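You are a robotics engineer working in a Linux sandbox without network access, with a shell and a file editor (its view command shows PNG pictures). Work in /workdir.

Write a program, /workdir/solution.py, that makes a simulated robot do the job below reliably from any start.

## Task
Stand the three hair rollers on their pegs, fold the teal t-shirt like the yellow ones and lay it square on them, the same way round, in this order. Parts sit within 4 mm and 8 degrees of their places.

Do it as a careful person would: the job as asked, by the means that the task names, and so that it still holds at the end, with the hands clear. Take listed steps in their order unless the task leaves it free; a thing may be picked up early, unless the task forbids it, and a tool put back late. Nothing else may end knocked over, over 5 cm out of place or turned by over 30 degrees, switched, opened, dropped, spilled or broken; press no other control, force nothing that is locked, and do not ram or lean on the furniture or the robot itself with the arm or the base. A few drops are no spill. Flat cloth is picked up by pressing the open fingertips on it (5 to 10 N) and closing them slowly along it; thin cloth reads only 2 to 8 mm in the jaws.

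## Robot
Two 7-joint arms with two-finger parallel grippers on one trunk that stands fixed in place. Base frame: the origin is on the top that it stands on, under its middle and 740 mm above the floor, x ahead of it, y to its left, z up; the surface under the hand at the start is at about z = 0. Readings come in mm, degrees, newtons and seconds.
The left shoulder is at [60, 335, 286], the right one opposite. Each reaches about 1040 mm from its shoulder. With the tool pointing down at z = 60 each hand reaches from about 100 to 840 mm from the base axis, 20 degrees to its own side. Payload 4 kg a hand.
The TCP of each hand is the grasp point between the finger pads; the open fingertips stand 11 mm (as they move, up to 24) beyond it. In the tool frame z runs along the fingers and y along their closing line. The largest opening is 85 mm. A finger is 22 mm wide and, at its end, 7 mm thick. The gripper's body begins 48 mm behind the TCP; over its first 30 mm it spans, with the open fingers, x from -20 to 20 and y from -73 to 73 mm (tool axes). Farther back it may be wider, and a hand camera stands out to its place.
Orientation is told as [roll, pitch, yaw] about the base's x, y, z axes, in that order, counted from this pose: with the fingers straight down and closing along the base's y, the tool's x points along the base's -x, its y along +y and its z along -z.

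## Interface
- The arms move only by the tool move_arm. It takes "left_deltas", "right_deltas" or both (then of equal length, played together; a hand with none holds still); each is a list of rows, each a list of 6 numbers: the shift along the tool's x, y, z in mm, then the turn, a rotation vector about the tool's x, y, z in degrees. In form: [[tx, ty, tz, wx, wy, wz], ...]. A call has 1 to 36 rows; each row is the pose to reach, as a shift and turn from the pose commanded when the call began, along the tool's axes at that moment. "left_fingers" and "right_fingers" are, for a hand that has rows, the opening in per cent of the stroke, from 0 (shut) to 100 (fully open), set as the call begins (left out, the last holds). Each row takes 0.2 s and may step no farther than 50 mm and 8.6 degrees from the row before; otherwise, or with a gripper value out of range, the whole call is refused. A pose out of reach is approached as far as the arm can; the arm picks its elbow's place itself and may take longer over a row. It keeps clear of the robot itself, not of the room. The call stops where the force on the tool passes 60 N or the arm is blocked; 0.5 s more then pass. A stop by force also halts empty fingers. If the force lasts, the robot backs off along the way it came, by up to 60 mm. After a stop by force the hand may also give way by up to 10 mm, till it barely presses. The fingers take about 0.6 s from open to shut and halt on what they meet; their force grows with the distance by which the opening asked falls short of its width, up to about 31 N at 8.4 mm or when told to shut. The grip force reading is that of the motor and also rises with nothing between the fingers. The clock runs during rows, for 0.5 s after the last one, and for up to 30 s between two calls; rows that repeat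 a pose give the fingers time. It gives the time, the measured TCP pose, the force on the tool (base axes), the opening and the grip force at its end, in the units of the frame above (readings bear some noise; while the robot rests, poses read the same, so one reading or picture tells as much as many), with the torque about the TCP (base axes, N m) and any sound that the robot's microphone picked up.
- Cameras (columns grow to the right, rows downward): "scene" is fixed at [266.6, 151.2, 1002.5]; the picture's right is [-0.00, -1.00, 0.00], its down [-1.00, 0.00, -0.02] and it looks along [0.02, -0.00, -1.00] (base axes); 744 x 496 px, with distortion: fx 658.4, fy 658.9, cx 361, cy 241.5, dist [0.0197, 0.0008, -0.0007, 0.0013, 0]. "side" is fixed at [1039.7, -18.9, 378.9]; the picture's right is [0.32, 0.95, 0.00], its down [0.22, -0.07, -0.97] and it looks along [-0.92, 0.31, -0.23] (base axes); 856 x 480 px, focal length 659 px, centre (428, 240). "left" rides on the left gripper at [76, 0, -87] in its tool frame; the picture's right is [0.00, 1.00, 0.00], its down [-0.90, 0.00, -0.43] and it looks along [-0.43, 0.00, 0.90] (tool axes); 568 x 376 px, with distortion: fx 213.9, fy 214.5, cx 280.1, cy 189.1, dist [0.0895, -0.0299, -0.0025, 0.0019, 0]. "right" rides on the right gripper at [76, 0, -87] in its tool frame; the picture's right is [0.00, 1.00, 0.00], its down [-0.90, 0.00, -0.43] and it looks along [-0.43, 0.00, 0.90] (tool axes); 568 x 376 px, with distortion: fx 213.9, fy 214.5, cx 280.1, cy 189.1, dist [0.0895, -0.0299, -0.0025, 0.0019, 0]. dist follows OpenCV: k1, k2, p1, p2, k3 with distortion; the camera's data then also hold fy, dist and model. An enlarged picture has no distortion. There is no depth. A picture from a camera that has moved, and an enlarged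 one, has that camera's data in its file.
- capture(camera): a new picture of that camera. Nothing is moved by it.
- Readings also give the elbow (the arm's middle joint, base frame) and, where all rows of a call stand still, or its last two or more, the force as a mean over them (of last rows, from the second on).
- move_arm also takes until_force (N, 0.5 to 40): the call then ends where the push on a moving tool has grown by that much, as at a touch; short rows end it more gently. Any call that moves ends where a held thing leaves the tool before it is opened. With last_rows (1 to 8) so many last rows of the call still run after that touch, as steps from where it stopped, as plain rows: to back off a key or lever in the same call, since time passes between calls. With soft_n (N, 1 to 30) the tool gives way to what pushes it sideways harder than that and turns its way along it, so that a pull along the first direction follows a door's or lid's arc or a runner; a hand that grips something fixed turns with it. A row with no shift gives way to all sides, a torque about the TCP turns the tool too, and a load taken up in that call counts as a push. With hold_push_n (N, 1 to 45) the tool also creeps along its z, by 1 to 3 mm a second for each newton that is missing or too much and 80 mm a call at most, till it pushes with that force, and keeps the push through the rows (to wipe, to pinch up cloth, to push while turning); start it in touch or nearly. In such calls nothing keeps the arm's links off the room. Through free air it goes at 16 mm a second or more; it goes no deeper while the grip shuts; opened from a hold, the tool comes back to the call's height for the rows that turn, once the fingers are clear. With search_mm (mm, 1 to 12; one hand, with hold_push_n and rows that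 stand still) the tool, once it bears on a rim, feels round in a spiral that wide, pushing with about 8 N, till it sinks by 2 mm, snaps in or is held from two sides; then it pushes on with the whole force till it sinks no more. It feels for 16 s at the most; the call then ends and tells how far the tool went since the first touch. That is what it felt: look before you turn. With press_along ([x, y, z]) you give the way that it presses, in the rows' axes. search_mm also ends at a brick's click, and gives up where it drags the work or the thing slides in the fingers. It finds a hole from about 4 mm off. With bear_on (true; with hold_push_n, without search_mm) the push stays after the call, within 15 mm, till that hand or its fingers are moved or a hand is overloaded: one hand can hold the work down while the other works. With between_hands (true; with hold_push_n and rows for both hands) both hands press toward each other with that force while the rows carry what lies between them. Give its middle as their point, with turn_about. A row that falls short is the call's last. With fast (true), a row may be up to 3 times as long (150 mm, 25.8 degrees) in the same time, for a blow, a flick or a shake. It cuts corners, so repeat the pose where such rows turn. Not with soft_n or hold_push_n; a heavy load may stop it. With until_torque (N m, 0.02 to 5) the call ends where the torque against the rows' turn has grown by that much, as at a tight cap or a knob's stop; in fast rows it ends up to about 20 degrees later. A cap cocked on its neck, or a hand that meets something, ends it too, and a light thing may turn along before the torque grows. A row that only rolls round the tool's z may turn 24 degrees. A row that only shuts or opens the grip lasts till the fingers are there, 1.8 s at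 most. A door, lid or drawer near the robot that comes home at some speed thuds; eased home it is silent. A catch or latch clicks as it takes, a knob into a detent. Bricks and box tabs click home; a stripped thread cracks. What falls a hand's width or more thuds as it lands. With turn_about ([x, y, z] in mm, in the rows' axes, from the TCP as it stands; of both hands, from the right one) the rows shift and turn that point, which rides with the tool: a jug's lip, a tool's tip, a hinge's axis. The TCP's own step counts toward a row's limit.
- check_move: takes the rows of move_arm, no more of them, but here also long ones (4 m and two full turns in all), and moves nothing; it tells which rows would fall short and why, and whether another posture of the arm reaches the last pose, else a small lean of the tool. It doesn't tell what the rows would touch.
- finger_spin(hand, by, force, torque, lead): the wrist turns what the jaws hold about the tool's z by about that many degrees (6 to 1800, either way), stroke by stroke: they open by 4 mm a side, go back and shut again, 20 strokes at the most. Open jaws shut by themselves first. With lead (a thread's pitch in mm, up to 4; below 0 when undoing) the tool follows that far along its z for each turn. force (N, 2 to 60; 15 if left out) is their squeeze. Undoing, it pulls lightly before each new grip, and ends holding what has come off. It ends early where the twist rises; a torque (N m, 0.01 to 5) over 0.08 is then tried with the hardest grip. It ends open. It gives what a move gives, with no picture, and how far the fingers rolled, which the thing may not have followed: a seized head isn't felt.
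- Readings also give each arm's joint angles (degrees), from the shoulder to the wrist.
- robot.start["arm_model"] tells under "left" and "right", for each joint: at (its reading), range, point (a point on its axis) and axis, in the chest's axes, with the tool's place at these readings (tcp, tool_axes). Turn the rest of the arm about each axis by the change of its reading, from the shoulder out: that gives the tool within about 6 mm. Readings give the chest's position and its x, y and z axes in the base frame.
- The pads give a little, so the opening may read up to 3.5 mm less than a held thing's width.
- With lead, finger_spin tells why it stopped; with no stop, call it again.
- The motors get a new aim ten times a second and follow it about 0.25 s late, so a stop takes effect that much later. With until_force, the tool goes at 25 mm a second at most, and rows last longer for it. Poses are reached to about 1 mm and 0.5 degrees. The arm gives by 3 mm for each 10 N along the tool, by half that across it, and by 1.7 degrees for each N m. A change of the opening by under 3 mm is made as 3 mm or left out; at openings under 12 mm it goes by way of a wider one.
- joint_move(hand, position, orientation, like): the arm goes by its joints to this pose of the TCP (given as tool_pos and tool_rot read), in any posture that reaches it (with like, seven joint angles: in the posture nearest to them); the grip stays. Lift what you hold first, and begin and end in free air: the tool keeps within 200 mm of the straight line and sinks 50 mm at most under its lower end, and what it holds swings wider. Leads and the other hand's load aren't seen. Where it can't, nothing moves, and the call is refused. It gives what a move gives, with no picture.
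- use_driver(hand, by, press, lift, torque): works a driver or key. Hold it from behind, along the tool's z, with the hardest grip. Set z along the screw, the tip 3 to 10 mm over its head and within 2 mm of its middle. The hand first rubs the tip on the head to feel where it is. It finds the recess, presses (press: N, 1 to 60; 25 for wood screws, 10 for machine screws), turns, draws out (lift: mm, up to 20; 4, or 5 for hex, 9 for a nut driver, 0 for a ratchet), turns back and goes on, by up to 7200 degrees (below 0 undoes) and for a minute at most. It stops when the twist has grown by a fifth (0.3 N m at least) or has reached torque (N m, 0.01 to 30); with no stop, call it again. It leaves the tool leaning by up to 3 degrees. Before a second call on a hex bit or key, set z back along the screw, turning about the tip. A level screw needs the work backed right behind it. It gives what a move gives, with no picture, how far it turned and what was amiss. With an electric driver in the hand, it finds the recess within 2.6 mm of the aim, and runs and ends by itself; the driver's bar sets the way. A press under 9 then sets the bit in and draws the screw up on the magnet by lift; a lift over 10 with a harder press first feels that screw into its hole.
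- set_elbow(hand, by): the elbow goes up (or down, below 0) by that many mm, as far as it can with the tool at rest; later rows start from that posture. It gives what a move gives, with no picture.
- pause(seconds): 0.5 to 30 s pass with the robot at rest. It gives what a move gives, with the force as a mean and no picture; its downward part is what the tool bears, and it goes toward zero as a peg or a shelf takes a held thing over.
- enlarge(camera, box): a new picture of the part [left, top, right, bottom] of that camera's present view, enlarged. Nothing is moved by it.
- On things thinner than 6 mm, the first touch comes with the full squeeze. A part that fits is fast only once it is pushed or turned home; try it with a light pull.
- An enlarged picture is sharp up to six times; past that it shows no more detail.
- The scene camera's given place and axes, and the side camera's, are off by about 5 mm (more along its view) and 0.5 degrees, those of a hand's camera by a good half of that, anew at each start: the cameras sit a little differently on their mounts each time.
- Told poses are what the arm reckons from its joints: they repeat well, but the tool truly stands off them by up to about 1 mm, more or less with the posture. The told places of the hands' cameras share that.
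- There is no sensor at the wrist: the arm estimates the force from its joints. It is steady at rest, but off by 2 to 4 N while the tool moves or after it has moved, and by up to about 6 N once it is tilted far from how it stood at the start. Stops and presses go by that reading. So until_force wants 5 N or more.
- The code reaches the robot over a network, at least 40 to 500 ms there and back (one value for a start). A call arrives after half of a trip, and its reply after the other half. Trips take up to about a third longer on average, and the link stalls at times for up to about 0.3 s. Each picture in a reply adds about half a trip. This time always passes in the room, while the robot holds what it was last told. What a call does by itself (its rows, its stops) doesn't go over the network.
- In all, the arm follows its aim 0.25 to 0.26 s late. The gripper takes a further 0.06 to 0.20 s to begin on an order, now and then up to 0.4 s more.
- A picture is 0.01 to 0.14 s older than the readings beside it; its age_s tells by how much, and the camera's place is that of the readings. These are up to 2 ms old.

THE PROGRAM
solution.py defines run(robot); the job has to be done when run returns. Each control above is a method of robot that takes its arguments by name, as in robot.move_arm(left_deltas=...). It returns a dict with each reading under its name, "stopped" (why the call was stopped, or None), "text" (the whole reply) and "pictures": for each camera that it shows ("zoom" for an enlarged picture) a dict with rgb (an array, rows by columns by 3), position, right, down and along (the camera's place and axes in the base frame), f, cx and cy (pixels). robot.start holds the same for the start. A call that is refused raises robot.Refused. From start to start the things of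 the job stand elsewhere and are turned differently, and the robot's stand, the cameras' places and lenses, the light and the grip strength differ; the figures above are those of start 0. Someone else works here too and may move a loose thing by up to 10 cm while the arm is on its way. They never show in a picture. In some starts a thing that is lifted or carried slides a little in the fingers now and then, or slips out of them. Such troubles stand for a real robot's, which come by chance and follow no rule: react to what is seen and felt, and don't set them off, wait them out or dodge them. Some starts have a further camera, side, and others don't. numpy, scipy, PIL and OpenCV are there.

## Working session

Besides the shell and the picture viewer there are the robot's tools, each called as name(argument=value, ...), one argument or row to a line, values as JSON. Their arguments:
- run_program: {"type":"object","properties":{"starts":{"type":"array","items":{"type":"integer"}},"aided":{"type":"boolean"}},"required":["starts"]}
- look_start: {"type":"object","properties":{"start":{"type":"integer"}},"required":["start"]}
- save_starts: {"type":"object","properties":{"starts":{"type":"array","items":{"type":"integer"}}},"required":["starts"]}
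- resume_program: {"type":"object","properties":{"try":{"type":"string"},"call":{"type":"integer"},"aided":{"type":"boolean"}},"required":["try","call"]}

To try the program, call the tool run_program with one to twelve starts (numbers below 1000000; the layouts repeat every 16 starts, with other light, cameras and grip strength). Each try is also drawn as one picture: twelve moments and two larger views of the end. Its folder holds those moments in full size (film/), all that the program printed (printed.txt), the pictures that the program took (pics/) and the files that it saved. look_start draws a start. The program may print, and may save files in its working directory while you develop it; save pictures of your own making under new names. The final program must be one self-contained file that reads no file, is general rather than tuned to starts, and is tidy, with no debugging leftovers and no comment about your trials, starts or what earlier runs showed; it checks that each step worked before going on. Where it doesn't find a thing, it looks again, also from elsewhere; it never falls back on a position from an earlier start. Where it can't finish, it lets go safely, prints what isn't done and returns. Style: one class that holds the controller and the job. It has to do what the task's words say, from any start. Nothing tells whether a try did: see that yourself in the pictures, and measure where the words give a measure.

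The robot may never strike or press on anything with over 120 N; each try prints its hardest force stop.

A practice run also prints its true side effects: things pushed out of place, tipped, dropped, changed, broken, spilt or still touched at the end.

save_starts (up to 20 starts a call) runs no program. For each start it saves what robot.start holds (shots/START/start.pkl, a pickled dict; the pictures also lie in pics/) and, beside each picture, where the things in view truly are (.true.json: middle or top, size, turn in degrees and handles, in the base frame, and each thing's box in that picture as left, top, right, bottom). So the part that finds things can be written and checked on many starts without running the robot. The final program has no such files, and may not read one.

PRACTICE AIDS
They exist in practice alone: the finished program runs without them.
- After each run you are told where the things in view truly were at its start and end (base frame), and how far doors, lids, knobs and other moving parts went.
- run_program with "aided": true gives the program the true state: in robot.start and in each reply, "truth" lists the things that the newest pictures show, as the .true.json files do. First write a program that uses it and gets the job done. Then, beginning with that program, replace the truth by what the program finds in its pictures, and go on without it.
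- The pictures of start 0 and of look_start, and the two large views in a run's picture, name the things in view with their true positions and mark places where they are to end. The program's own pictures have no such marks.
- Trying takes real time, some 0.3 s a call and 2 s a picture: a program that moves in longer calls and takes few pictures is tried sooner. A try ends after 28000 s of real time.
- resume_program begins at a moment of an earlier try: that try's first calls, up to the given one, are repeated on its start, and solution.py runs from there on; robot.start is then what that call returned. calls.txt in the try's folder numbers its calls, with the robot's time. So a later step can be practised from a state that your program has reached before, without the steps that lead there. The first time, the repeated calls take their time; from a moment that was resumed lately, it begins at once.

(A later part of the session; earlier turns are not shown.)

View /tmp/b.png

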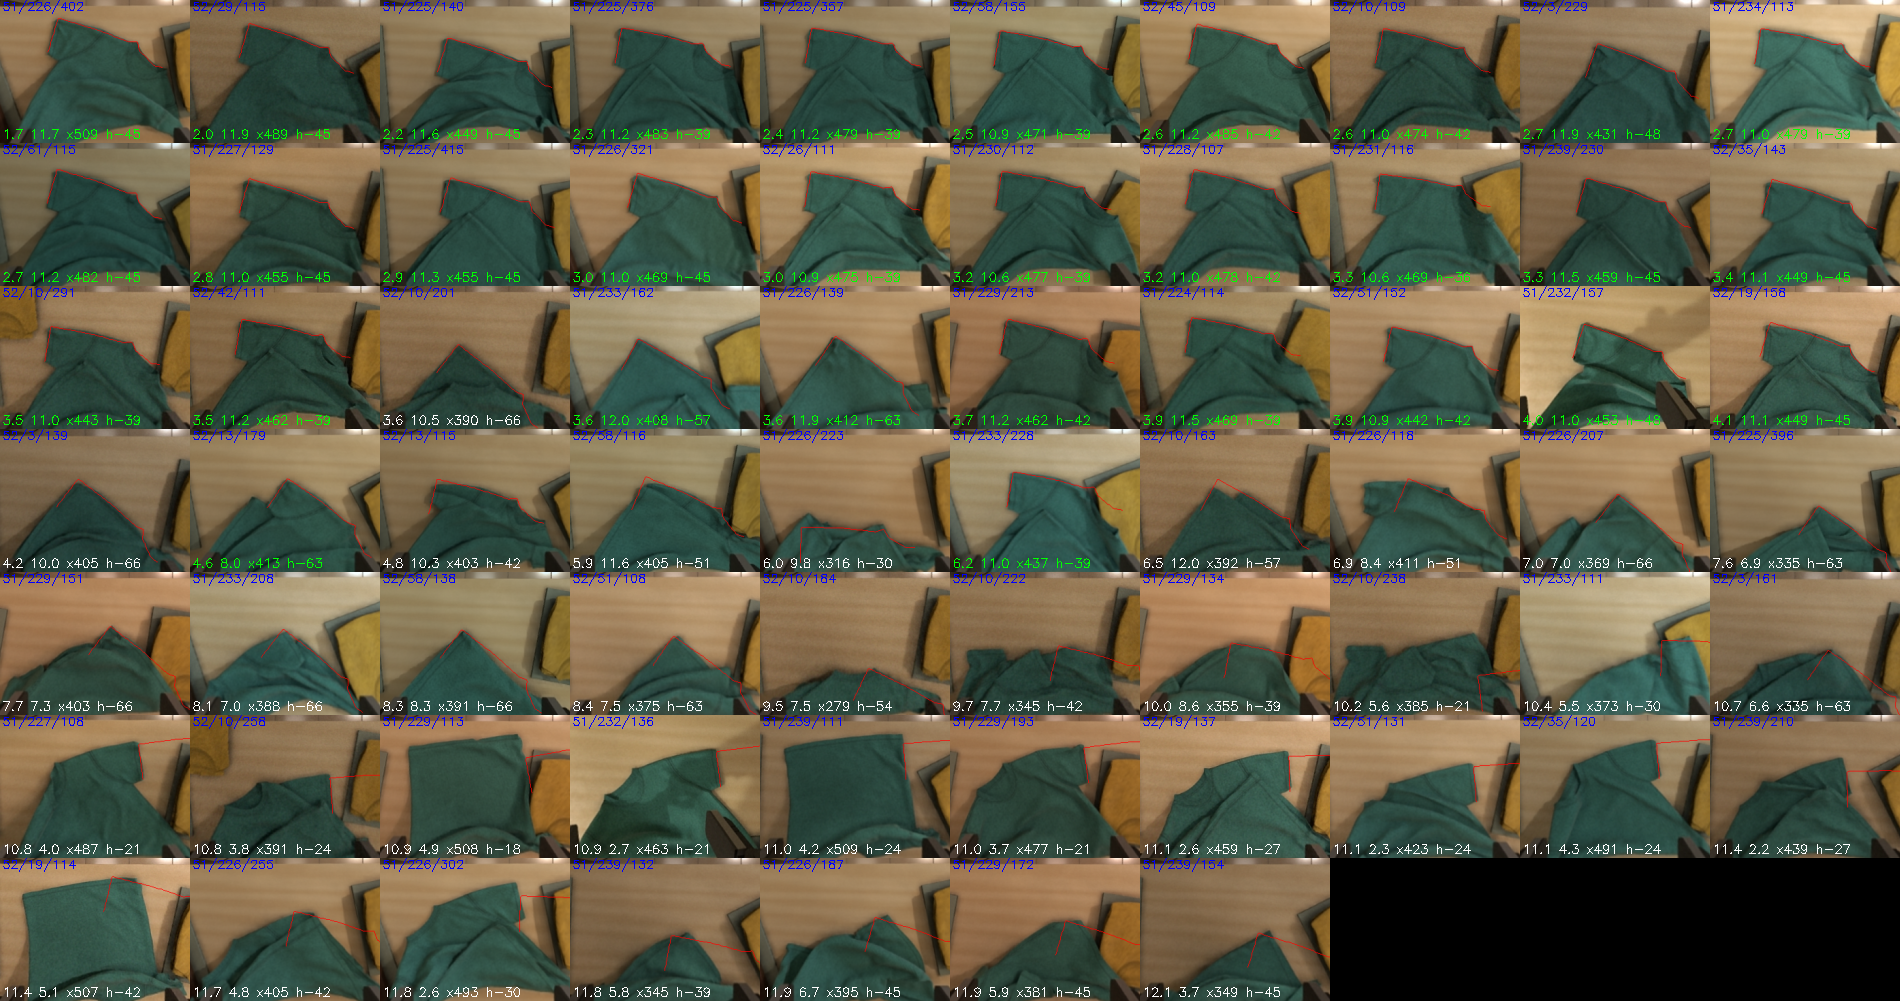

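```bash
cd /workdir; python3 - <<'E'
import cv2,glob,numpy as np,os
d='runs/052_start10/pics/'
fs=[f for f in sorted(glob.glob(d+'*.png')) if 236<=int(os.path.basename(f)[:3])<=292 or f.endswith('334_side.png')]
ims=[]
for f in fs:
    im=cv2.resize(cv2.imread(f),(400,260),interpolation=cv2.INTER_AREA); im=np.clip(im*1.4,0,255).astype(np.uint8); cv2.putText(im,os.path.basename(f),(3,12),0,.45,(255,255,255),1); ims.append(im)
while len(ims)%4: ims.append(ims[0]*0)
cv2.imwrite('/tmp/a.png',np.vstack([np.hstack(ims[i:i+4]) for i in range(0,len(ims),4)]))
E
```

```text
(no output)
```

View /tmp/a.png

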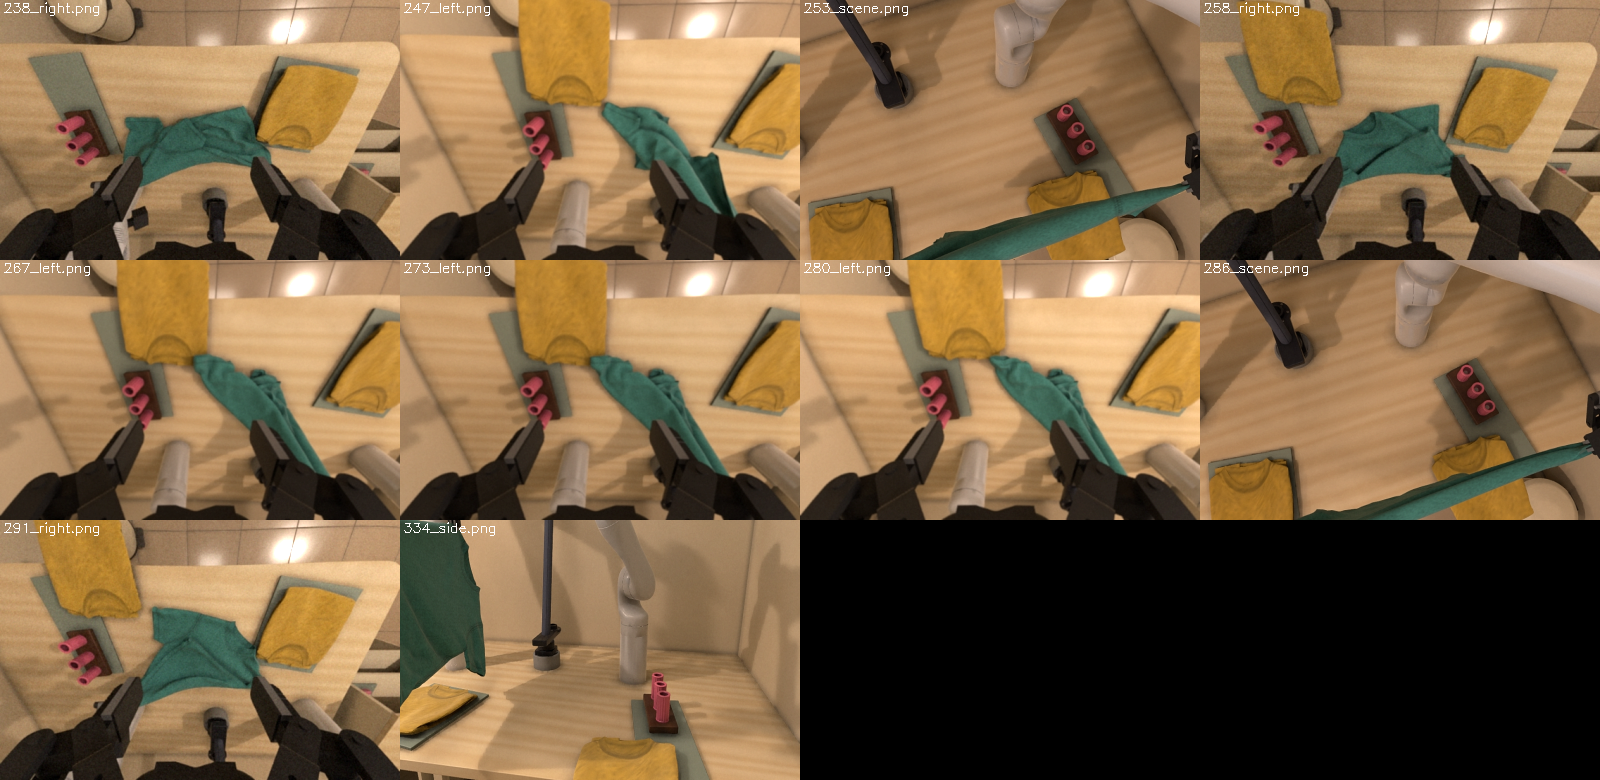

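```bash
cd /workdir && wc -l dev/{core,rollers,cloth,fold}.py && cat dev/fold.py
```

```text
  344 dev/core.py
  188 dev/rollers.py
  202 dev/cloth.py
  322 dev/fold.py
 1056 total

    # ---- cloth: seeing it on the table

    def work(self, u, v, z):
        return [*place(self.bench, u, v), z]

    def survey(self):
        """The shirt's outline on the map, from two looks of the left hand."""
        teal, best = np.zeros(GRID.shape[:2], bool), np.full(GRID.shape[:2], np.inf)
        rgb = np.zeros(GRID.shape[:2] + (3,), np.uint8)  # DEV
        self.lead({h: [self.above(h, 250)] for h in HANDS}, speed=110, jaws={h: 85 for h in HANDS})
        self.reset_postures()
        for point in (self.work(14, 339, 400), self.work(-12, 140, 290)):
            self.lead({"left": [point], "right": [PARK["right"]]}, {"left": self.bench[2] - 187, "right": -180}, 110, rest=1)
            self.last_look = picture = self.capture("left")
            slant = np.linalg.norm(GRID - picture["position"][:2], axis=-1) / picture["position"][2]
            better = top_view(picture, 4.0)[1] & (slant < best)
            teal[better], best[better] = self.mask(picture, "teal", 4.0)[better], slant[better]
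            self.shade[better] = shading(picture, 4.0)[better]
            rgb[better] = top_view(picture, 4.0)[0][better]  # DEV
        self.seen_rgb = rgb  # DEV
        self.shirt = ndimage.binary_fill_holes(largest(ndimage.binary_closing(teal, iterations=3)))
        return self.shirt

    def fit_edge(self, mask, frame, edge):
        """The frame near this one that lays the edge on the mask's outline best, and the mean gap that is left."""
        gap = np.minimum((ndimage.distance_transform_edt(mask) + ndimage.distance_transform_edt(~mask) - 0.5) * CELL, 14)
        middle = edge.mean(0)
        du, dv = (a.ravel() for a in np.meshgrid(np.arange(-66, 67, 3.0), np.arange(-54, 55, 3.0)))
        middles = place(frame, middle[0] + du, middle[1] + dv)
        turns = np.arange(-24, 25, 3.0)
        edges = [place(np.array([0, 0, frame[2] + t]), *(edge - middle).T) for t in turns]
        gaps = np.array([gap[cell(middles[:, None] + points)].mean(1) for points in edges])
        i, k = np.unravel_index((gaps + (du ** 2 + dv ** 2) / 5000 + turns[:, None] ** 2 / 800).argmin(), gaps.shape)
        return frame_through(middles[k], *middle, frame[2] + turns[i]), gaps[i, k]

    def fit_box(self, mask, near):
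        """The frame (middle, heading near this one), width and length of the rectangle that fits the mask."""
        points = GRID[mask]

        def bounds(h):
            return np.percentile(local(np.array([0, 0, h]), points), [2, 98], axis=1)
        h = min(near + np.arange(-44, 45), key=lambda h: np.diff(bounds(h), axis=0).prod())
        low, high = bounds(h)
        return np.r_[place(np.array([0, 0, h]), *(low + high) / 2), h], *((high - low) / 0.96)

    def centred(self, mask, top):
        """The shirt's frame, shifted so that its middle line runs between the two tips of the collar."""
        patch = mask[cell(place(top, *np.meshgrid(np.arange(-90, 91), np.arange(425, 500))))]
        edge = ndimage.gaussian_filter1d(patch.argmin(0).astype(float), 2)
        return np.r_[place(top, (edge[:65].argmax() - 90 + edge[116:].argmax() + 26) / 2, 0), top[2]]

    def border(self, mask, start, direction):
        """Where the cloth ends, going from a place on it in this direction."""
        way = start + np.outer(np.arange(0, 300), direction)
        return way[np.argmin(np.r_[mask[cell(way)][:-1], False])]

    def enlarge(self, picture, point, reach):
        """A sharper picture of the square round the point."""
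        pixels = project(picture, point + reach * np.array([[1, 1, 0], [1, -1, 0], [-1, 1, 0], [-1, -1, 0]]))
        size = np.array(picture["rgb"].shape[1::-1])
        box = np.r_[np.clip(pixels.min(0), 0, size - 40), np.clip(pixels.max(0), 40, size)]
        return self.robot.enlarge(camera=picture["camera"], box=[int(v) for v in box])["pictures"]["zoom"]

    def neckline(self, picture, point, towards, z):
        """How plainly the stitched arc of a front neckline shows round the point, open towards this heading."""
        steps = np.arange(-110.0, 111.0)
        rgb, _ = top_view(picture, z, place(np.r_[point, towards], *np.meshgrid(steps, steps)), hand=False)
        level = cv2.GaussianBlur(np.log(rgb[..., 1] + np.float32(5)), (0, 0), 1.3)
        shifts = np.stack(np.meshgrid(np.arange(-24, 25, 1.5), np.arange(-15, 25, 1.5)), -1).reshape(-1, 1, 2)
        rays = along(np.linspace(-140, -25, 48)).T
        scores = []
        for radii in itertools.product((55, 60, 65), (50, 57, 63)):
            arcs = ((110 + shifts + rays * np.add(radii, d)).astype(np.float32) for d in (-5.5, 0, 5.5))
            inner, on, outer = (cv2.remap(level, arc[..., 0], arc[..., 1], cv2.INTER_LINEAR) for arc in arcs)
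            dark = np.clip(np.minimum(inner, outer) - on, -0.03, 0.06).reshape(len(shifts), 8, -1).mean(2)
            scores.append(np.sort(dark, 1)[:, 2:6].mean(1).max())
        return 100 * max(scores)

    def frontness(self, top):
        """How plainly the front neckline shows on the shirt that was just surveyed; top is its frame at the collar."""
        zoom = self.enlarge(self.last_look, np.r_[place(top, 0, 430), 4], 95)
        return self.neckline(zoom, place(top, 0, 460), top[2], 4)

    def look_at_pile(self, point):
        hand = self.nearer_hand(point)
        ways = {h: self.line(h, [self.above(h, 250), [point[0] - 20, point[1], 380] if h == hand else PARK[h]], -180) for h in HANDS}
        ways[hand][-1][3:5] = 0
        self.move(ways, step=110, turn=22, rest=1, jaws={hand: 85})
        return self.capture(hand)

    def find_pile(self):
        """Look at the yellow shirts from above; their frame heads from the collar to the fold."""
        def hints():
            if self.pile is not None:
                yield self.pile[:2]
            for picture in self.views():
                yield from self.blobs(self.mask(picture, "yellow", PILE_TOP), 6000, 90000)[:1]
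        for hint in hints():
            for _ in range(3):
                picture = self.look_at_pile(hint)
                mask = ndimage.binary_fill_holes(largest(self.mask(picture, "yellow", PILE_TOP - 4)))
                if mask.sum() * CELL ** 2 < 6000:
                    break
                frame, width, length = self.fit_box(mask, 0 if self.pile is None else self.pile[2])
                self.note("pile", frame, width, length)
                self.show(top_view(picture, 45)[0], mask)
                if dist(hint, frame[:2]) < 45 and 180 < min(width, length) and max(width, length) < 260:
                    if self.pile is None:
                        zoom = self.enlarge(picture, np.r_[frame[:2], PILE_TOP], 150)
                        ends = {h: self.neckline(zoom, frame[:2] - 100 * along(h), h + 180, PILE_TOP - 2)
                                for h in frame[2] + [0, 90, 180, -90]}
                        self.note("collar", list(ends.items()))
                        frame[2] = max(ends, key=ends.get)
                    self.pile = frame
                    return
                hint = frame[:2]
        raise RuntimeError("the yellow shirts were not found")

    # ---- cloth: folding

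    def choose_bench(self):
        """The shirt is folded between the arms, or farther out and crosswise where it would sweep over the rollers."""
        self.bench, self.shift = np.array([75.0, 75.0, 7.0]), np.zeros(3)
        if local(self.bench, self.stand[1][0])[0] < 150:
            self.bench, self.shift = np.array([400.0, -95.0, 90.0]), np.array([110.0, 90.0, 0.0])

    def pair(self, span, rows, lead=0.0, taper=1.0):
        """Ways for the hands that hold the shirt along the bench; each row is u, the height and a shift along the bench.

        The left hand, at the hem, goes ahead by lead; taper shrinks its arc over the far fold.
        """
        return {"left": [self.work(100 + taper * (u - 100) + lead, 250 + span / 2 + out, taper * z) for u, z, out in rows],
                "right": [self.work(u, 250 - span / 2 + out, z) for u, z, out in rows]}

    def hold_up(self, length):
        """Bring the held edge of this length over the bench and draw it just taut; gives the span of the hands."""
        rows = [(-100, 430, 50)]
        yaw = self.bench[2] - 180
        self.lead(self.pair(min(self.span(), length - 10), rows), {"left": self.left_yaw(yaw), "right": yaw}, 60)
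        slack = self.lead(self.pair(length + 20, rows), speed=2.5, until_force=5)
        self.note("span", self.span(), length)
        return self.span() - (0 if slack else 10)

    def lift(self, near, far, opening):
        """Lift the shirt with the right hand at its shoulder and the left one at its hem; gives the span of the hands."""
        clear = GRID[self.is_clear(GRID)]
        near, far = (clear[np.linalg.norm(clear - point, axis=1).argmin()] for point in (near, far))
        self.note("grips", near, far)
        yaw, self.left_turn = heading(far - near) - 180, 0
        if not self.pinch({"right": (near, yaw, 40), "left": (far, yaw, opening)}):
            raise RuntimeError("the shirt's edge was missed")
        self.lead({"right": [[*near, 200]], "left": [[*far, 200]]}, speed=60)
        return self.hold_up(max(dist(near, far), 380))

    def lay(self, ways, speed):
        """Lead both hands down to the table and let the cloth go there."""
        if not self.lead(ways, None, speed, rest=1):
            raise RuntimeError("the hands did not get down to the table")
        self.release(HANDS, 40, 90)

    def turn_over(self, span, lead):
        """Draw the shirt, which hangs between the hands, onto the table from the right."""
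        self.lead(self.pair(span, [(-280, 445, 20)], lead), speed=55, rest=3)
        self.capture("side")  # DEV
        self.lay(self.pair(span, [(-260, 400, 15), (-100, 235, 6), (70, 70, 0), (106, 34, 0)], lead), 36)

    def lay_strip(self, span):
        """Draw the far side of the hanging shirt onto the table and lay the middle back over it, with the near side under."""
        self.lead(self.pair(span, [(-200, 430, 35)]), speed=55, rest=3)
        self.lead(self.pair(span, [(-160, 388, 35), (20, 258, 35), (122, 194, 35)], taper=0.96), speed=30, rest=2)
        self.lay(self.pair(span, [(72, 190, 32), (25, 163, 30), (-47, 99, 26), (-81, 40, 24)], taper=0.96), 24)

    def slack(self):
        """How far the marks for neatness are eased; they start strict."""
        return float(np.interp(self.reply["time"], [500, LAST_REFOLD], [0, 2.5]))

    def fold_sides(self):
        """Turn the shirt over until it lies smooth with its front up, and fold both sides under; False if it does not lie open."""
        before = np.inf
        for flips in range(7):
            mask = self.survey()
            if mask.sum() * CELL ** 2 < 70000 or mask[cell(self.pile[:2])]:
                return False
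            frame = frame_through(GRID[mask].mean(0), 40, 245, self.bench[2] + 180)
            (top, top_gap), (hem, hem_gap) = self.fit_edge(mask, frame, SHOULDER[22:]), self.fit_edge(mask, frame, HEM)
            length = dist(place(top, FOLD, 440), place(hem, FOLD, 0))
            self.note("ends", top, hem, top_gap, hem_gap, length)
            self.show(self.seen_rgb, mask, lines=[place(top, *SHOULDER[22:].T), place(hem, *HEM.T)])
            if top_gap > 6.5 or flips == 6:
                return False
            top = self.centred(mask, top)
            front = self.frontness(top)
            up, down = along(top[2]), -along(hem[2])
            front_up = front > 3.6 or front > max(before + 0.6, 2.6 - flips / 6)
            if front_up and max(top_gap - 1, hem_gap) < 3.2 + self.slack() + flips / 2 and 410 < length < 480:
                self.lay_strip(self.lift(self.border(mask, place(top, FOLD, 390), up) - 24 * up,
                                         self.border(mask, place(hem, FOLD - 4, 60), down) - 24 * down, 50))
                return True
            corner = place(hem, 150, 28) if hem_gap < 4.5 else self.tip(mask, along(self.bench[2] - 50), 22)[0]
            self.turn_over(self.lift(self.border(mask, place(top, 120, 380), up) - 22 * up, corner, 44), 35)
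            before = front

    def check_strip(self, mask):
        """The frame of the folded strip, with its origin at the collar, if it is straight, smooth, of the right size and front up."""
        frame, _, length = self.fit_box(mask, self.bench[2])
        u, v = local(frame, GRID[mask])
        rows = [u[np.abs(v - at) < 10] for at in np.linspace(50 - length / 2, length / 2 - 30, 16)]
        crooked = np.abs(np.array([(-row.min(), row.max()) for row in rows if len(row)]) - FOLD - 1).max()
        frame[:2] = place(frame, 0, np.percentile(v, 0.3))
        top = self.centred(mask, frame_through(frame[:2], 0, 470, frame[2] + 180))
        off, front = abs(local(frame, place(top, 0, 456))[0]), self.frontness(top)
        skew, creased, slack = abs(v[u > 0].min() - v[u < 0].min()), creases(self.shade, mask, frame), self.slack()
        self.note("strip", frame, _, length, "crooked", crooked, "off", off, "front", front, "skew", skew, "creased", creased)
        self.show(self.seen_rgb, mask, lines=[place(top, *COLLAR.T)])
        neat = max(crooked, off, skew - 3) < 15 + 3 * slack and creased < 4.6 + slack / 2
        return frame if neat and 430 < length < 495 and front > 2.2 - slack / 2 else None

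    def move_to_pile(self, strip):
        """Lift the strip by its middle, so that it hangs folded in half, and lay it on the pile."""
        pile = frame_through(place(self.pile, 0, 105), 0, 105, self.pile[2] + 2)  # the far flap spreads more than the near one
        left = np.sign(along(pile[2])[0])
        sides = {"left": left, "right": -left}

        def carry(frame, rows, speed, spread=FOLD - 15, **options):
            """Each row is v, the height, the hands' lean towards the collar and their lean apart, which keeps the side flaps shut."""
            ways = {hand: [self.within_reach(hand, np.r_[place(frame, side * spread, v), z,
                                                         -place(frame * [0, 0, 1], side * apart, lean), frame[2] - 270])
                           for v, z, lean, apart in rows] for hand, side in sides.items()}
            return self.move(ways, step=speed, **options) and all(map(self.holds, self.holding))

        middle = 242
        grips = {hand: (place(strip, (FOLD - 19) * side, middle), strip[2] - 270, 50) for hand, side in sides.items()}
        if not self.pinch(grips, 1, 12 * left):
            return False
        halfway = (np.r_[place(strip, 0, middle), strip[2]] + np.r_[place(pile, 0, -135), pile[2]]) / 2
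        if not (carry(strip, [(middle, 135, 0, 22), (middle, 305, 0, 30)], 32)
                and carry(halfway, [(0, 325, 0, 34)], 45) and carry(pile, [(-135, 308, 0, 40)], 45, rest=4)):
            raise RuntimeError("the shirt did not get to the pile")
        self.capture("side")  # DEV
        carry(pile, [(-124, 273, 0, 40), (-73, 223, 5, 40), (29, 137, 15, 33), (106, 74, 25, 16)], 28, rest=1)
        self.capture("side")  # DEV
        self.release(HANDS, 44, 64)
        carry(pile, [(0, 235, 0, 14)], 48, spread=115)
        return True

    def lies_on_pile(self):
        """Whether the folded shirt covers the pile, smooth and square, with nothing sticking out and its collar over theirs."""
        picture, z = self.look_at_pile(self.pile[:2]), PILE_TOP + 17
        mask = ndimage.binary_fill_holes(largest(self.mask(picture, "teal", z)))
        if not mask.any():
            return False
        outer, body = (np.percentile(local(self.pile, GRID[mask]), [cut, 100 - cut], axis=1) for cut in (0.05, 2))
        body += 0.021 * (body - body[::-1])
        edges = np.outer([-0.5, 0.5], PILE_SIZE)
        misfit = max(np.abs(outer - edges).max(), np.abs(body - edges).max(), np.abs(np.diff(outer, axis=0) - PILE_SIZE).max())
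        zoom = self.enlarge(picture, np.r_[self.pile[:2], z], 160)
        front = self.neckline(zoom, place(self.pile, 0, -118), self.pile[2] + 180, z)
        uncovered = self.mask(picture, "yellow", PILE_TOP).sum() * CELL ** 2
        creased = creases(shading(picture, z), mask, self.pile)
        self.note("final", outer, body, misfit, np.abs(outer - body).max(), front, uncovered, "creased", creased)
        self.end_zoom = zoom  # DEV
        square = misfit < 20 + 2 * self.slack() and np.abs(outer - body).max() < 15 and uncovered < 5000
        return square and creased < 3 + 0.3 * self.slack() and front > 2

    def stack_strip(self):
        """Lay the strip on the pile, or open it again if it is not well folded; gives whether it got to the pile."""
        for _ in range(3):
            mask = self.survey()
            if mask.sum() * CELL ** 2 < 40000:
                return False
            strip = self.check_strip(mask)
            if strip is None:
                break
            self.find_pile()
            if self.move_to_pile(strip):
                return True
        frame, width, length = self.fit_box(mask, self.bench[2])
        self.turn_over(self.lift(*(place(frame, 14 - width / 2, v) for v in (52 - length / 2, length / 2 - 26)), 40), 0)
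        return False

    def do_shirt(self):
        self.choose_bench()
        self.find_pile()
        while self.reply["time"] < LAST_ROUND:
            try:
                if self.holding:
                    self.unfold()
                if not self.fold_sides():
                    self.pick_up()
                elif self.stack_strip():
                    if self.lies_on_pile():
                        return
                    if self.reply["time"] > LAST_REFOLD:
                        break
            except RuntimeError as trouble:
                self.note("LOST", trouble)
                held = len(self.holding)
                self.holding = set(filter(self.holds, self.holding))
                if (held, len(self.holding)) != (2, 1):
                    self.put_down()
        raise RuntimeError("the teal shirt does not lie neatly folded on the pile")

    # ---- the job

    def run(self):
        left_to_do = ["stand the hair rollers on their pegs", "fold the teal shirt onto the yellow ones"]
        try:
            self.reset_postures()
            self.do_rollers()
            self.note("ROLLERS", self.reply["time"])
            left_to_do.pop(0)
            self.do_shirt()
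            self.note("END")
            left_to_do = ["keep the hair rollers on their pegs"]
            self.do_rollers()
        except (RuntimeError, self.robot.Refused) as trouble:
            self.note("FAILED", trouble)
            print(f"Not done: {'; '.join(left_to_do)} ({trouble})")
            self.put_down()
        for hand in HANDS:
            self.park(hand)
```

```bash
cd /workdir && cat dev/cloth.py
```

```text
    # ---- cloth: basic moves

    def left_yaw(self, towards):
        """The yaw with which the cloth leaves the left hand untwisted on this heading."""
        return towards - self.left_turn

    def lead(self, ways, yaws=None, speed=80.0, **options):
        """Lead the hands through their lists of points, in step with each other; the cloth has to stay in those that hold it."""
        count = max(map(len, ways.values()))
        lines = {h: self.line(h, list(way) + [way[-1]] * (count - len(way)), (yaws or {}).get(h)) for h, way in ways.items()}
        done = self.move(lines, step=speed, turn=max(8.0, speed / 5), **options)
        if not all(map(self.holds, self.holding)):
            raise RuntimeError("the shirt slipped out")
        return done

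    def holds(self, hand, least=0.6):
        return least < self.reply[hand + "_grip_width"] < 30

    def pinch(self, grips, z=0.0, splay=0.0):
        """Pinch up the cloth on the level z; grips gives each hand's place, yaw and opening, and splay leans the hands apart."""
        down, ways = {}, {}
        for hand, (point, yaw, _) in grips.items():
            down[hand] = pose = self.level(hand, [*point, z], yaw, -splay * SIDE[hand])
            lean = np.radians(pose[3:5])
            pose[:3] += [*(-13 * lean), 23 * np.cos(np.hypot(*lean)) + 11 * np.sin(np.hypot(*lean))]
            over = drawn_back(pose, 110)
            ways[hand] = [self.line(hand, [over[:3]], yaw)[0], over, pose + 26 * UP]
        if not self.move(ways, step=110, turn=22, jaws={h: grip[2] for h, grip in grips.items()}):
            raise RuntimeError("the hands did not get to the shirt")
        self.move(down, step=13)
        self.move({h: [self.pose[h] + k * UP for k in (1.2, 2.4, 3.6)] for h in grips}, jaws={h: 0 for h in grips})
        self.holding |= set(grips)
        if all(self.holds(h, 2.2) for h in grips):
            return True
        self.release(grips, 60, 70)
        return False

    def release(self, hands, opening=50.0, rise=0.0):
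        """Open the jaws and draw back along the fingers."""
        self.holding -= set(hands)
        self.move({h: [drawn_back(self.pose[h], k) for k in (0.5, 1, 2 + rise / 4, 2 + rise)] for h in hands},
                  step=100, jaws={h: opening for h in hands})

    def is_clear(self, points):
        """Whether these places are on the table and off the pile, the roller board and the robot's feet."""
        first, last = self.stand[0][0], self.stand[2][0]
        pile, board = np.abs(local(self.pile, points)), np.abs(local(np.r_[self.stand[1][0], heading(last - first)], points))
        feet = np.min([np.linalg.norm(points - self.shoulder[hand][:2], axis=-1) for hand in HANDS], axis=0)
        return (((points > [95, -380]) & (points < [535 + self.shift[0], 600])).all(-1) & (feet > 140)
                & ((pile[0] > 135) | (pile[1] > 155)) & ((board[0] > 95) | (board[1] > 260)))

    def tip(self, mask, direction, inset=16.0):
        """A place just inside the cloth's farthest tip in this direction, and the heading that leads inwards from it."""
        points = GRID[mask & self.is_clear(GRID)]
        if len(points) < 300:
            raise RuntimeError("the shirt is not in view")
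        reach = points @ direction
        end = points[(reach > reach.max() - 4) & (np.linalg.norm(points - points[reach.argmax()], axis=1) < 20)].mean(0)
        inward = unit(points[np.linalg.norm(points - end, axis=1) < 50].mean(0) - end)
        return end + inset * inward, heading(inward)

    def look_from(self, hand, view):
        """The shirt's outline as the hand's camera shows it from this point."""
        if dist(self.pose[hand][:3], view) > 10:
            self.lead({hand: [self.above(hand, 220), view]}, {hand: -180}, 110, rest=1, jaws={hand: 85})
        return self.see_shirt(hand)

    def pinch_tip(self, hand, point, inward, z=0.0):
        yaw = self.near_yaw(hand, point, inward, self.outward_yaw(hand, point))
        if hand == "left":
            self.left_turn = round(inward - yaw) % 360
        return self.pinch({hand: (point, yaw, 38)}, z)

    def put_down(self):
        """Lower what the hands still hold onto the middle of the bench and let it go."""
        self.holding = set(filter(self.holds, self.holding))
        low = [h for h in HANDS if h not in self.holding and self.pose[h][2] < 250]
        if low:
            self.release(low, 60, 90)
        if len(self.holding) == 2:
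            self.move({h: self.line(h, [self.above(h, 300), [430, y, 420]], -180) for h, y in zip(HANDS, (280, 20))})
            self.release(["left"], 85)
        for hand in list(self.holding):
            other = OTHER[hand]
            self.move({other: self.line(other, [self.above(other, 330), PARK[other]], -180)})
            self.move({hand: self.line(hand, [self.above(hand, 300), [470, 60, 600], self.work(0, 260, 110)], -180)})
            self.release([hand], 85, 90)

    # ---- cloth: unfolding

    def hang_and_pass(self, hand, aside=0.0):
        """Let the shirt hang from the hand, draw its low end over the table and take that with the other hand."""
        other, left = OTHER[hand], hand == "left"
        start, end = np.array([[465.0, -60.0], [490.0, 455.0]] if left else [[490.0, 280.0], [155.0, -10.0]])
        height, view = (695, [420, 10, 340]) if left else (670, [430, 250, 340])
        yaws = [self.left_yaw(-95) if left else self.outward_yaw(hand, p) for p in (start, end)]
        self.lead({hand: [self.above(hand, 250), [*start, height]], other: [self.above(other, 330), PARK[other]]},
                  {hand: yaws[0], other: -180}, jaws={other: 85})
        top = self.pose[hand]
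        self.move({hand: [top - 70 * UP, top, top, top - 70 * UP, top]}, step=140, turn=25, rest=2)
        if not self.lead({hand: [[*(start + s * (end - start)), z] for s, z in ((0.08, 590), (0.7, 330), (1, 310))],
                          other: [PARK[other], PARK[other], view]}, {hand: yaws[1]}, 55):
            raise RuntimeError("the arms were in each other's way")
        for inset in (16, 22, 30):
            point, inward = self.tip(self.look_from(other, view), along(heading(start - end) + aside), inset)
            if dist(point, end) < 175:
                raise RuntimeError("the shirt hangs in a bunch")
            if self.pinch_tip(other, point, inward):
                return
        raise RuntimeError("the tip of the shirt was missed")

    def span(self):
        return dist(self.pose["left"][:3], self.pose["right"][:3])

    def keep_in(self, hand):
        """Bring the hands near each other and leave the shirt to this one."""
        self.lead({"left": [[450, 320, 400]], "right": [[420, 30, 400]]}, {"right": -160})
        self.release([OTHER[hand]], 70)

    def stretch(self):
        """Hold the shirt up taut in front of the robot; gives how far apart the hands are then."""
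        half, middle = min(220, self.span() / 2), [480, 150, 470] + 0.8 * self.shift
        self.lead({h: [self.above(h, 220), middle + [0, SIDE[h] * half, 0]] for h in HANDS},
                  {"left": self.left_yaw(-90), "right": -150})
        self.lead({h: [middle + [0, SIDE[h] * 280, 0]] for h in HANDS}, speed=2.5, until_force=6)
        self.note("span", self.span())
        return self.span()

    def draw_out(self):
        """Draw the stretched shirt onto the table, free the right hand and look.

        Gives the outline, the frame of the sleeve that trails, and on which side of the shirt that is: 1 for the side
        that the left hand holds at the hem, -1 if the left hand holds a sleeve, 0 if no sleeve is plain to see.
        """
        half = self.span() / 2 - 6
        ways = {"left": [[500, 150 + half, 400], [350, 345, 230], [220, 280, 125]],
                "right": [[500, 150 - half, 400], [350, -150, 230], [185, -175, 130]]}
        self.lead({h: way + self.shift for h, way in ways.items()}, speed=45)
        self.release(["right"], 70)
        self.lead({"left": [[220, 262, 190] + self.shift], "right": [self.above("right", 230)]})
        mask = self.look_from("right", [440, 70, 380] + 0.8 * self.shift)
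        end, _ = self.tip(mask, along(0), 0)
        frame, gap = self.fit_edge(mask, frame_through(end, 268, 355, -42), SHOULDER[:-4])
        _, mirrored_gap = self.fit_edge(mask, frame_through(end, -268, 355, 42), SHOULDER[:-4] * [-1, 1])
        self.note("trailing", gap, mirrored_gap)
        if gap < min(7, mirrored_gap - 2.5) and end[0] - self.shift[0] > 405 and self.is_clear(place(frame, 114, 400)):
            return mask, frame, 1
        return mask, frame, -1 if mirrored_gap < min(7.5, gap - 2.5) else 0

    def pick_up(self):
        """Take the shirt by a tip that lies on the bare table, or off the pile."""
        for mask in itertools.chain([self.shirt], (largest(self.mask(picture, "teal", 4.0)) for picture in self.views())):
            if mask[cell(self.pile[:2])]:
                hand = self.nearer_hand(self.pile[:2])
                self.park(OTHER[hand])
                if not self.pinch_tip(hand, place(self.pile, 55, -70), self.pile[2], PILE_TOP + 16):
                    self.pinch_tip(hand, self.pile[:2], self.pile[2], PILE_TOP + 4)
                return
            points = GRID[mask & self.is_clear(GRID)]
            if len(points) > 600:
                break
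        else:
            raise RuntimeError("the teal shirt was not found")
        middle = GRID[mask].mean(0)
        end = max(points, key=lambda point: dist(point, middle))
        hand = "left" if end[0] < 200 and end[1] > 60 or end[1] > 330 else "right"
        self.lead({OTHER[hand]: [PARK[OTHER[hand]]]}, {OTHER[hand]: -180}, 110)
        for inset in (20, 30, 50):
            if self.pinch_tip(hand, *self.tip(mask, unit(end - middle), inset)):
                return
            mask = self.look_from(hand, [max(middle[0] - 40, 250), middle[1], 380])

    def unfold(self):
        """Change grips until the left hand has a hem corner and the right one the shoulder of that side; then lay the shirt open.

        The lowest tip of the hanging shirt leads to two opposite corners; what trails from those tells which they are.
        """
        by_corners = False
        for aside in (0, 0, 0, 30, -30, 0, 30, -30):
            if "left" not in self.holding:
                self.hang_and_pass("right", aside)
                if not by_corners:
                    self.keep_in("left")
            passed_back = "right" not in self.holding
            if passed_back:
                self.hang_and_pass("left", aside)
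            by_corners = self.stretch() > 500
            if not by_corners:
                self.keep_in("right" if passed_back else "left")
                continue
            mask, frame, side = self.draw_out()
            if side == 1:
                shoulder = self.border(mask, place(frame, 114, 380), along(frame[2])) - 22 * along(frame[2])
                if self.pinch({"right": (shoulder, frame[2], 38)}):
                    self.lead({"left": [[240, 280, 300] + self.shift, [430, 300, 430] + self.shift / 2],
                               "right": [self.above("right", 200), [340, -10, 430] + self.shift / 2]},
                              {"left": self.left_yaw(-110), "right": -110}, 60)
                    return self.turn_over(self.hold_up(402), 40)
            elif (side or passed_back) and self.pinch_tip("right", *self.tip(mask, along(-25))):
                self.release(["left"], 70)
        raise RuntimeError("the shirt's corners were not found")
```

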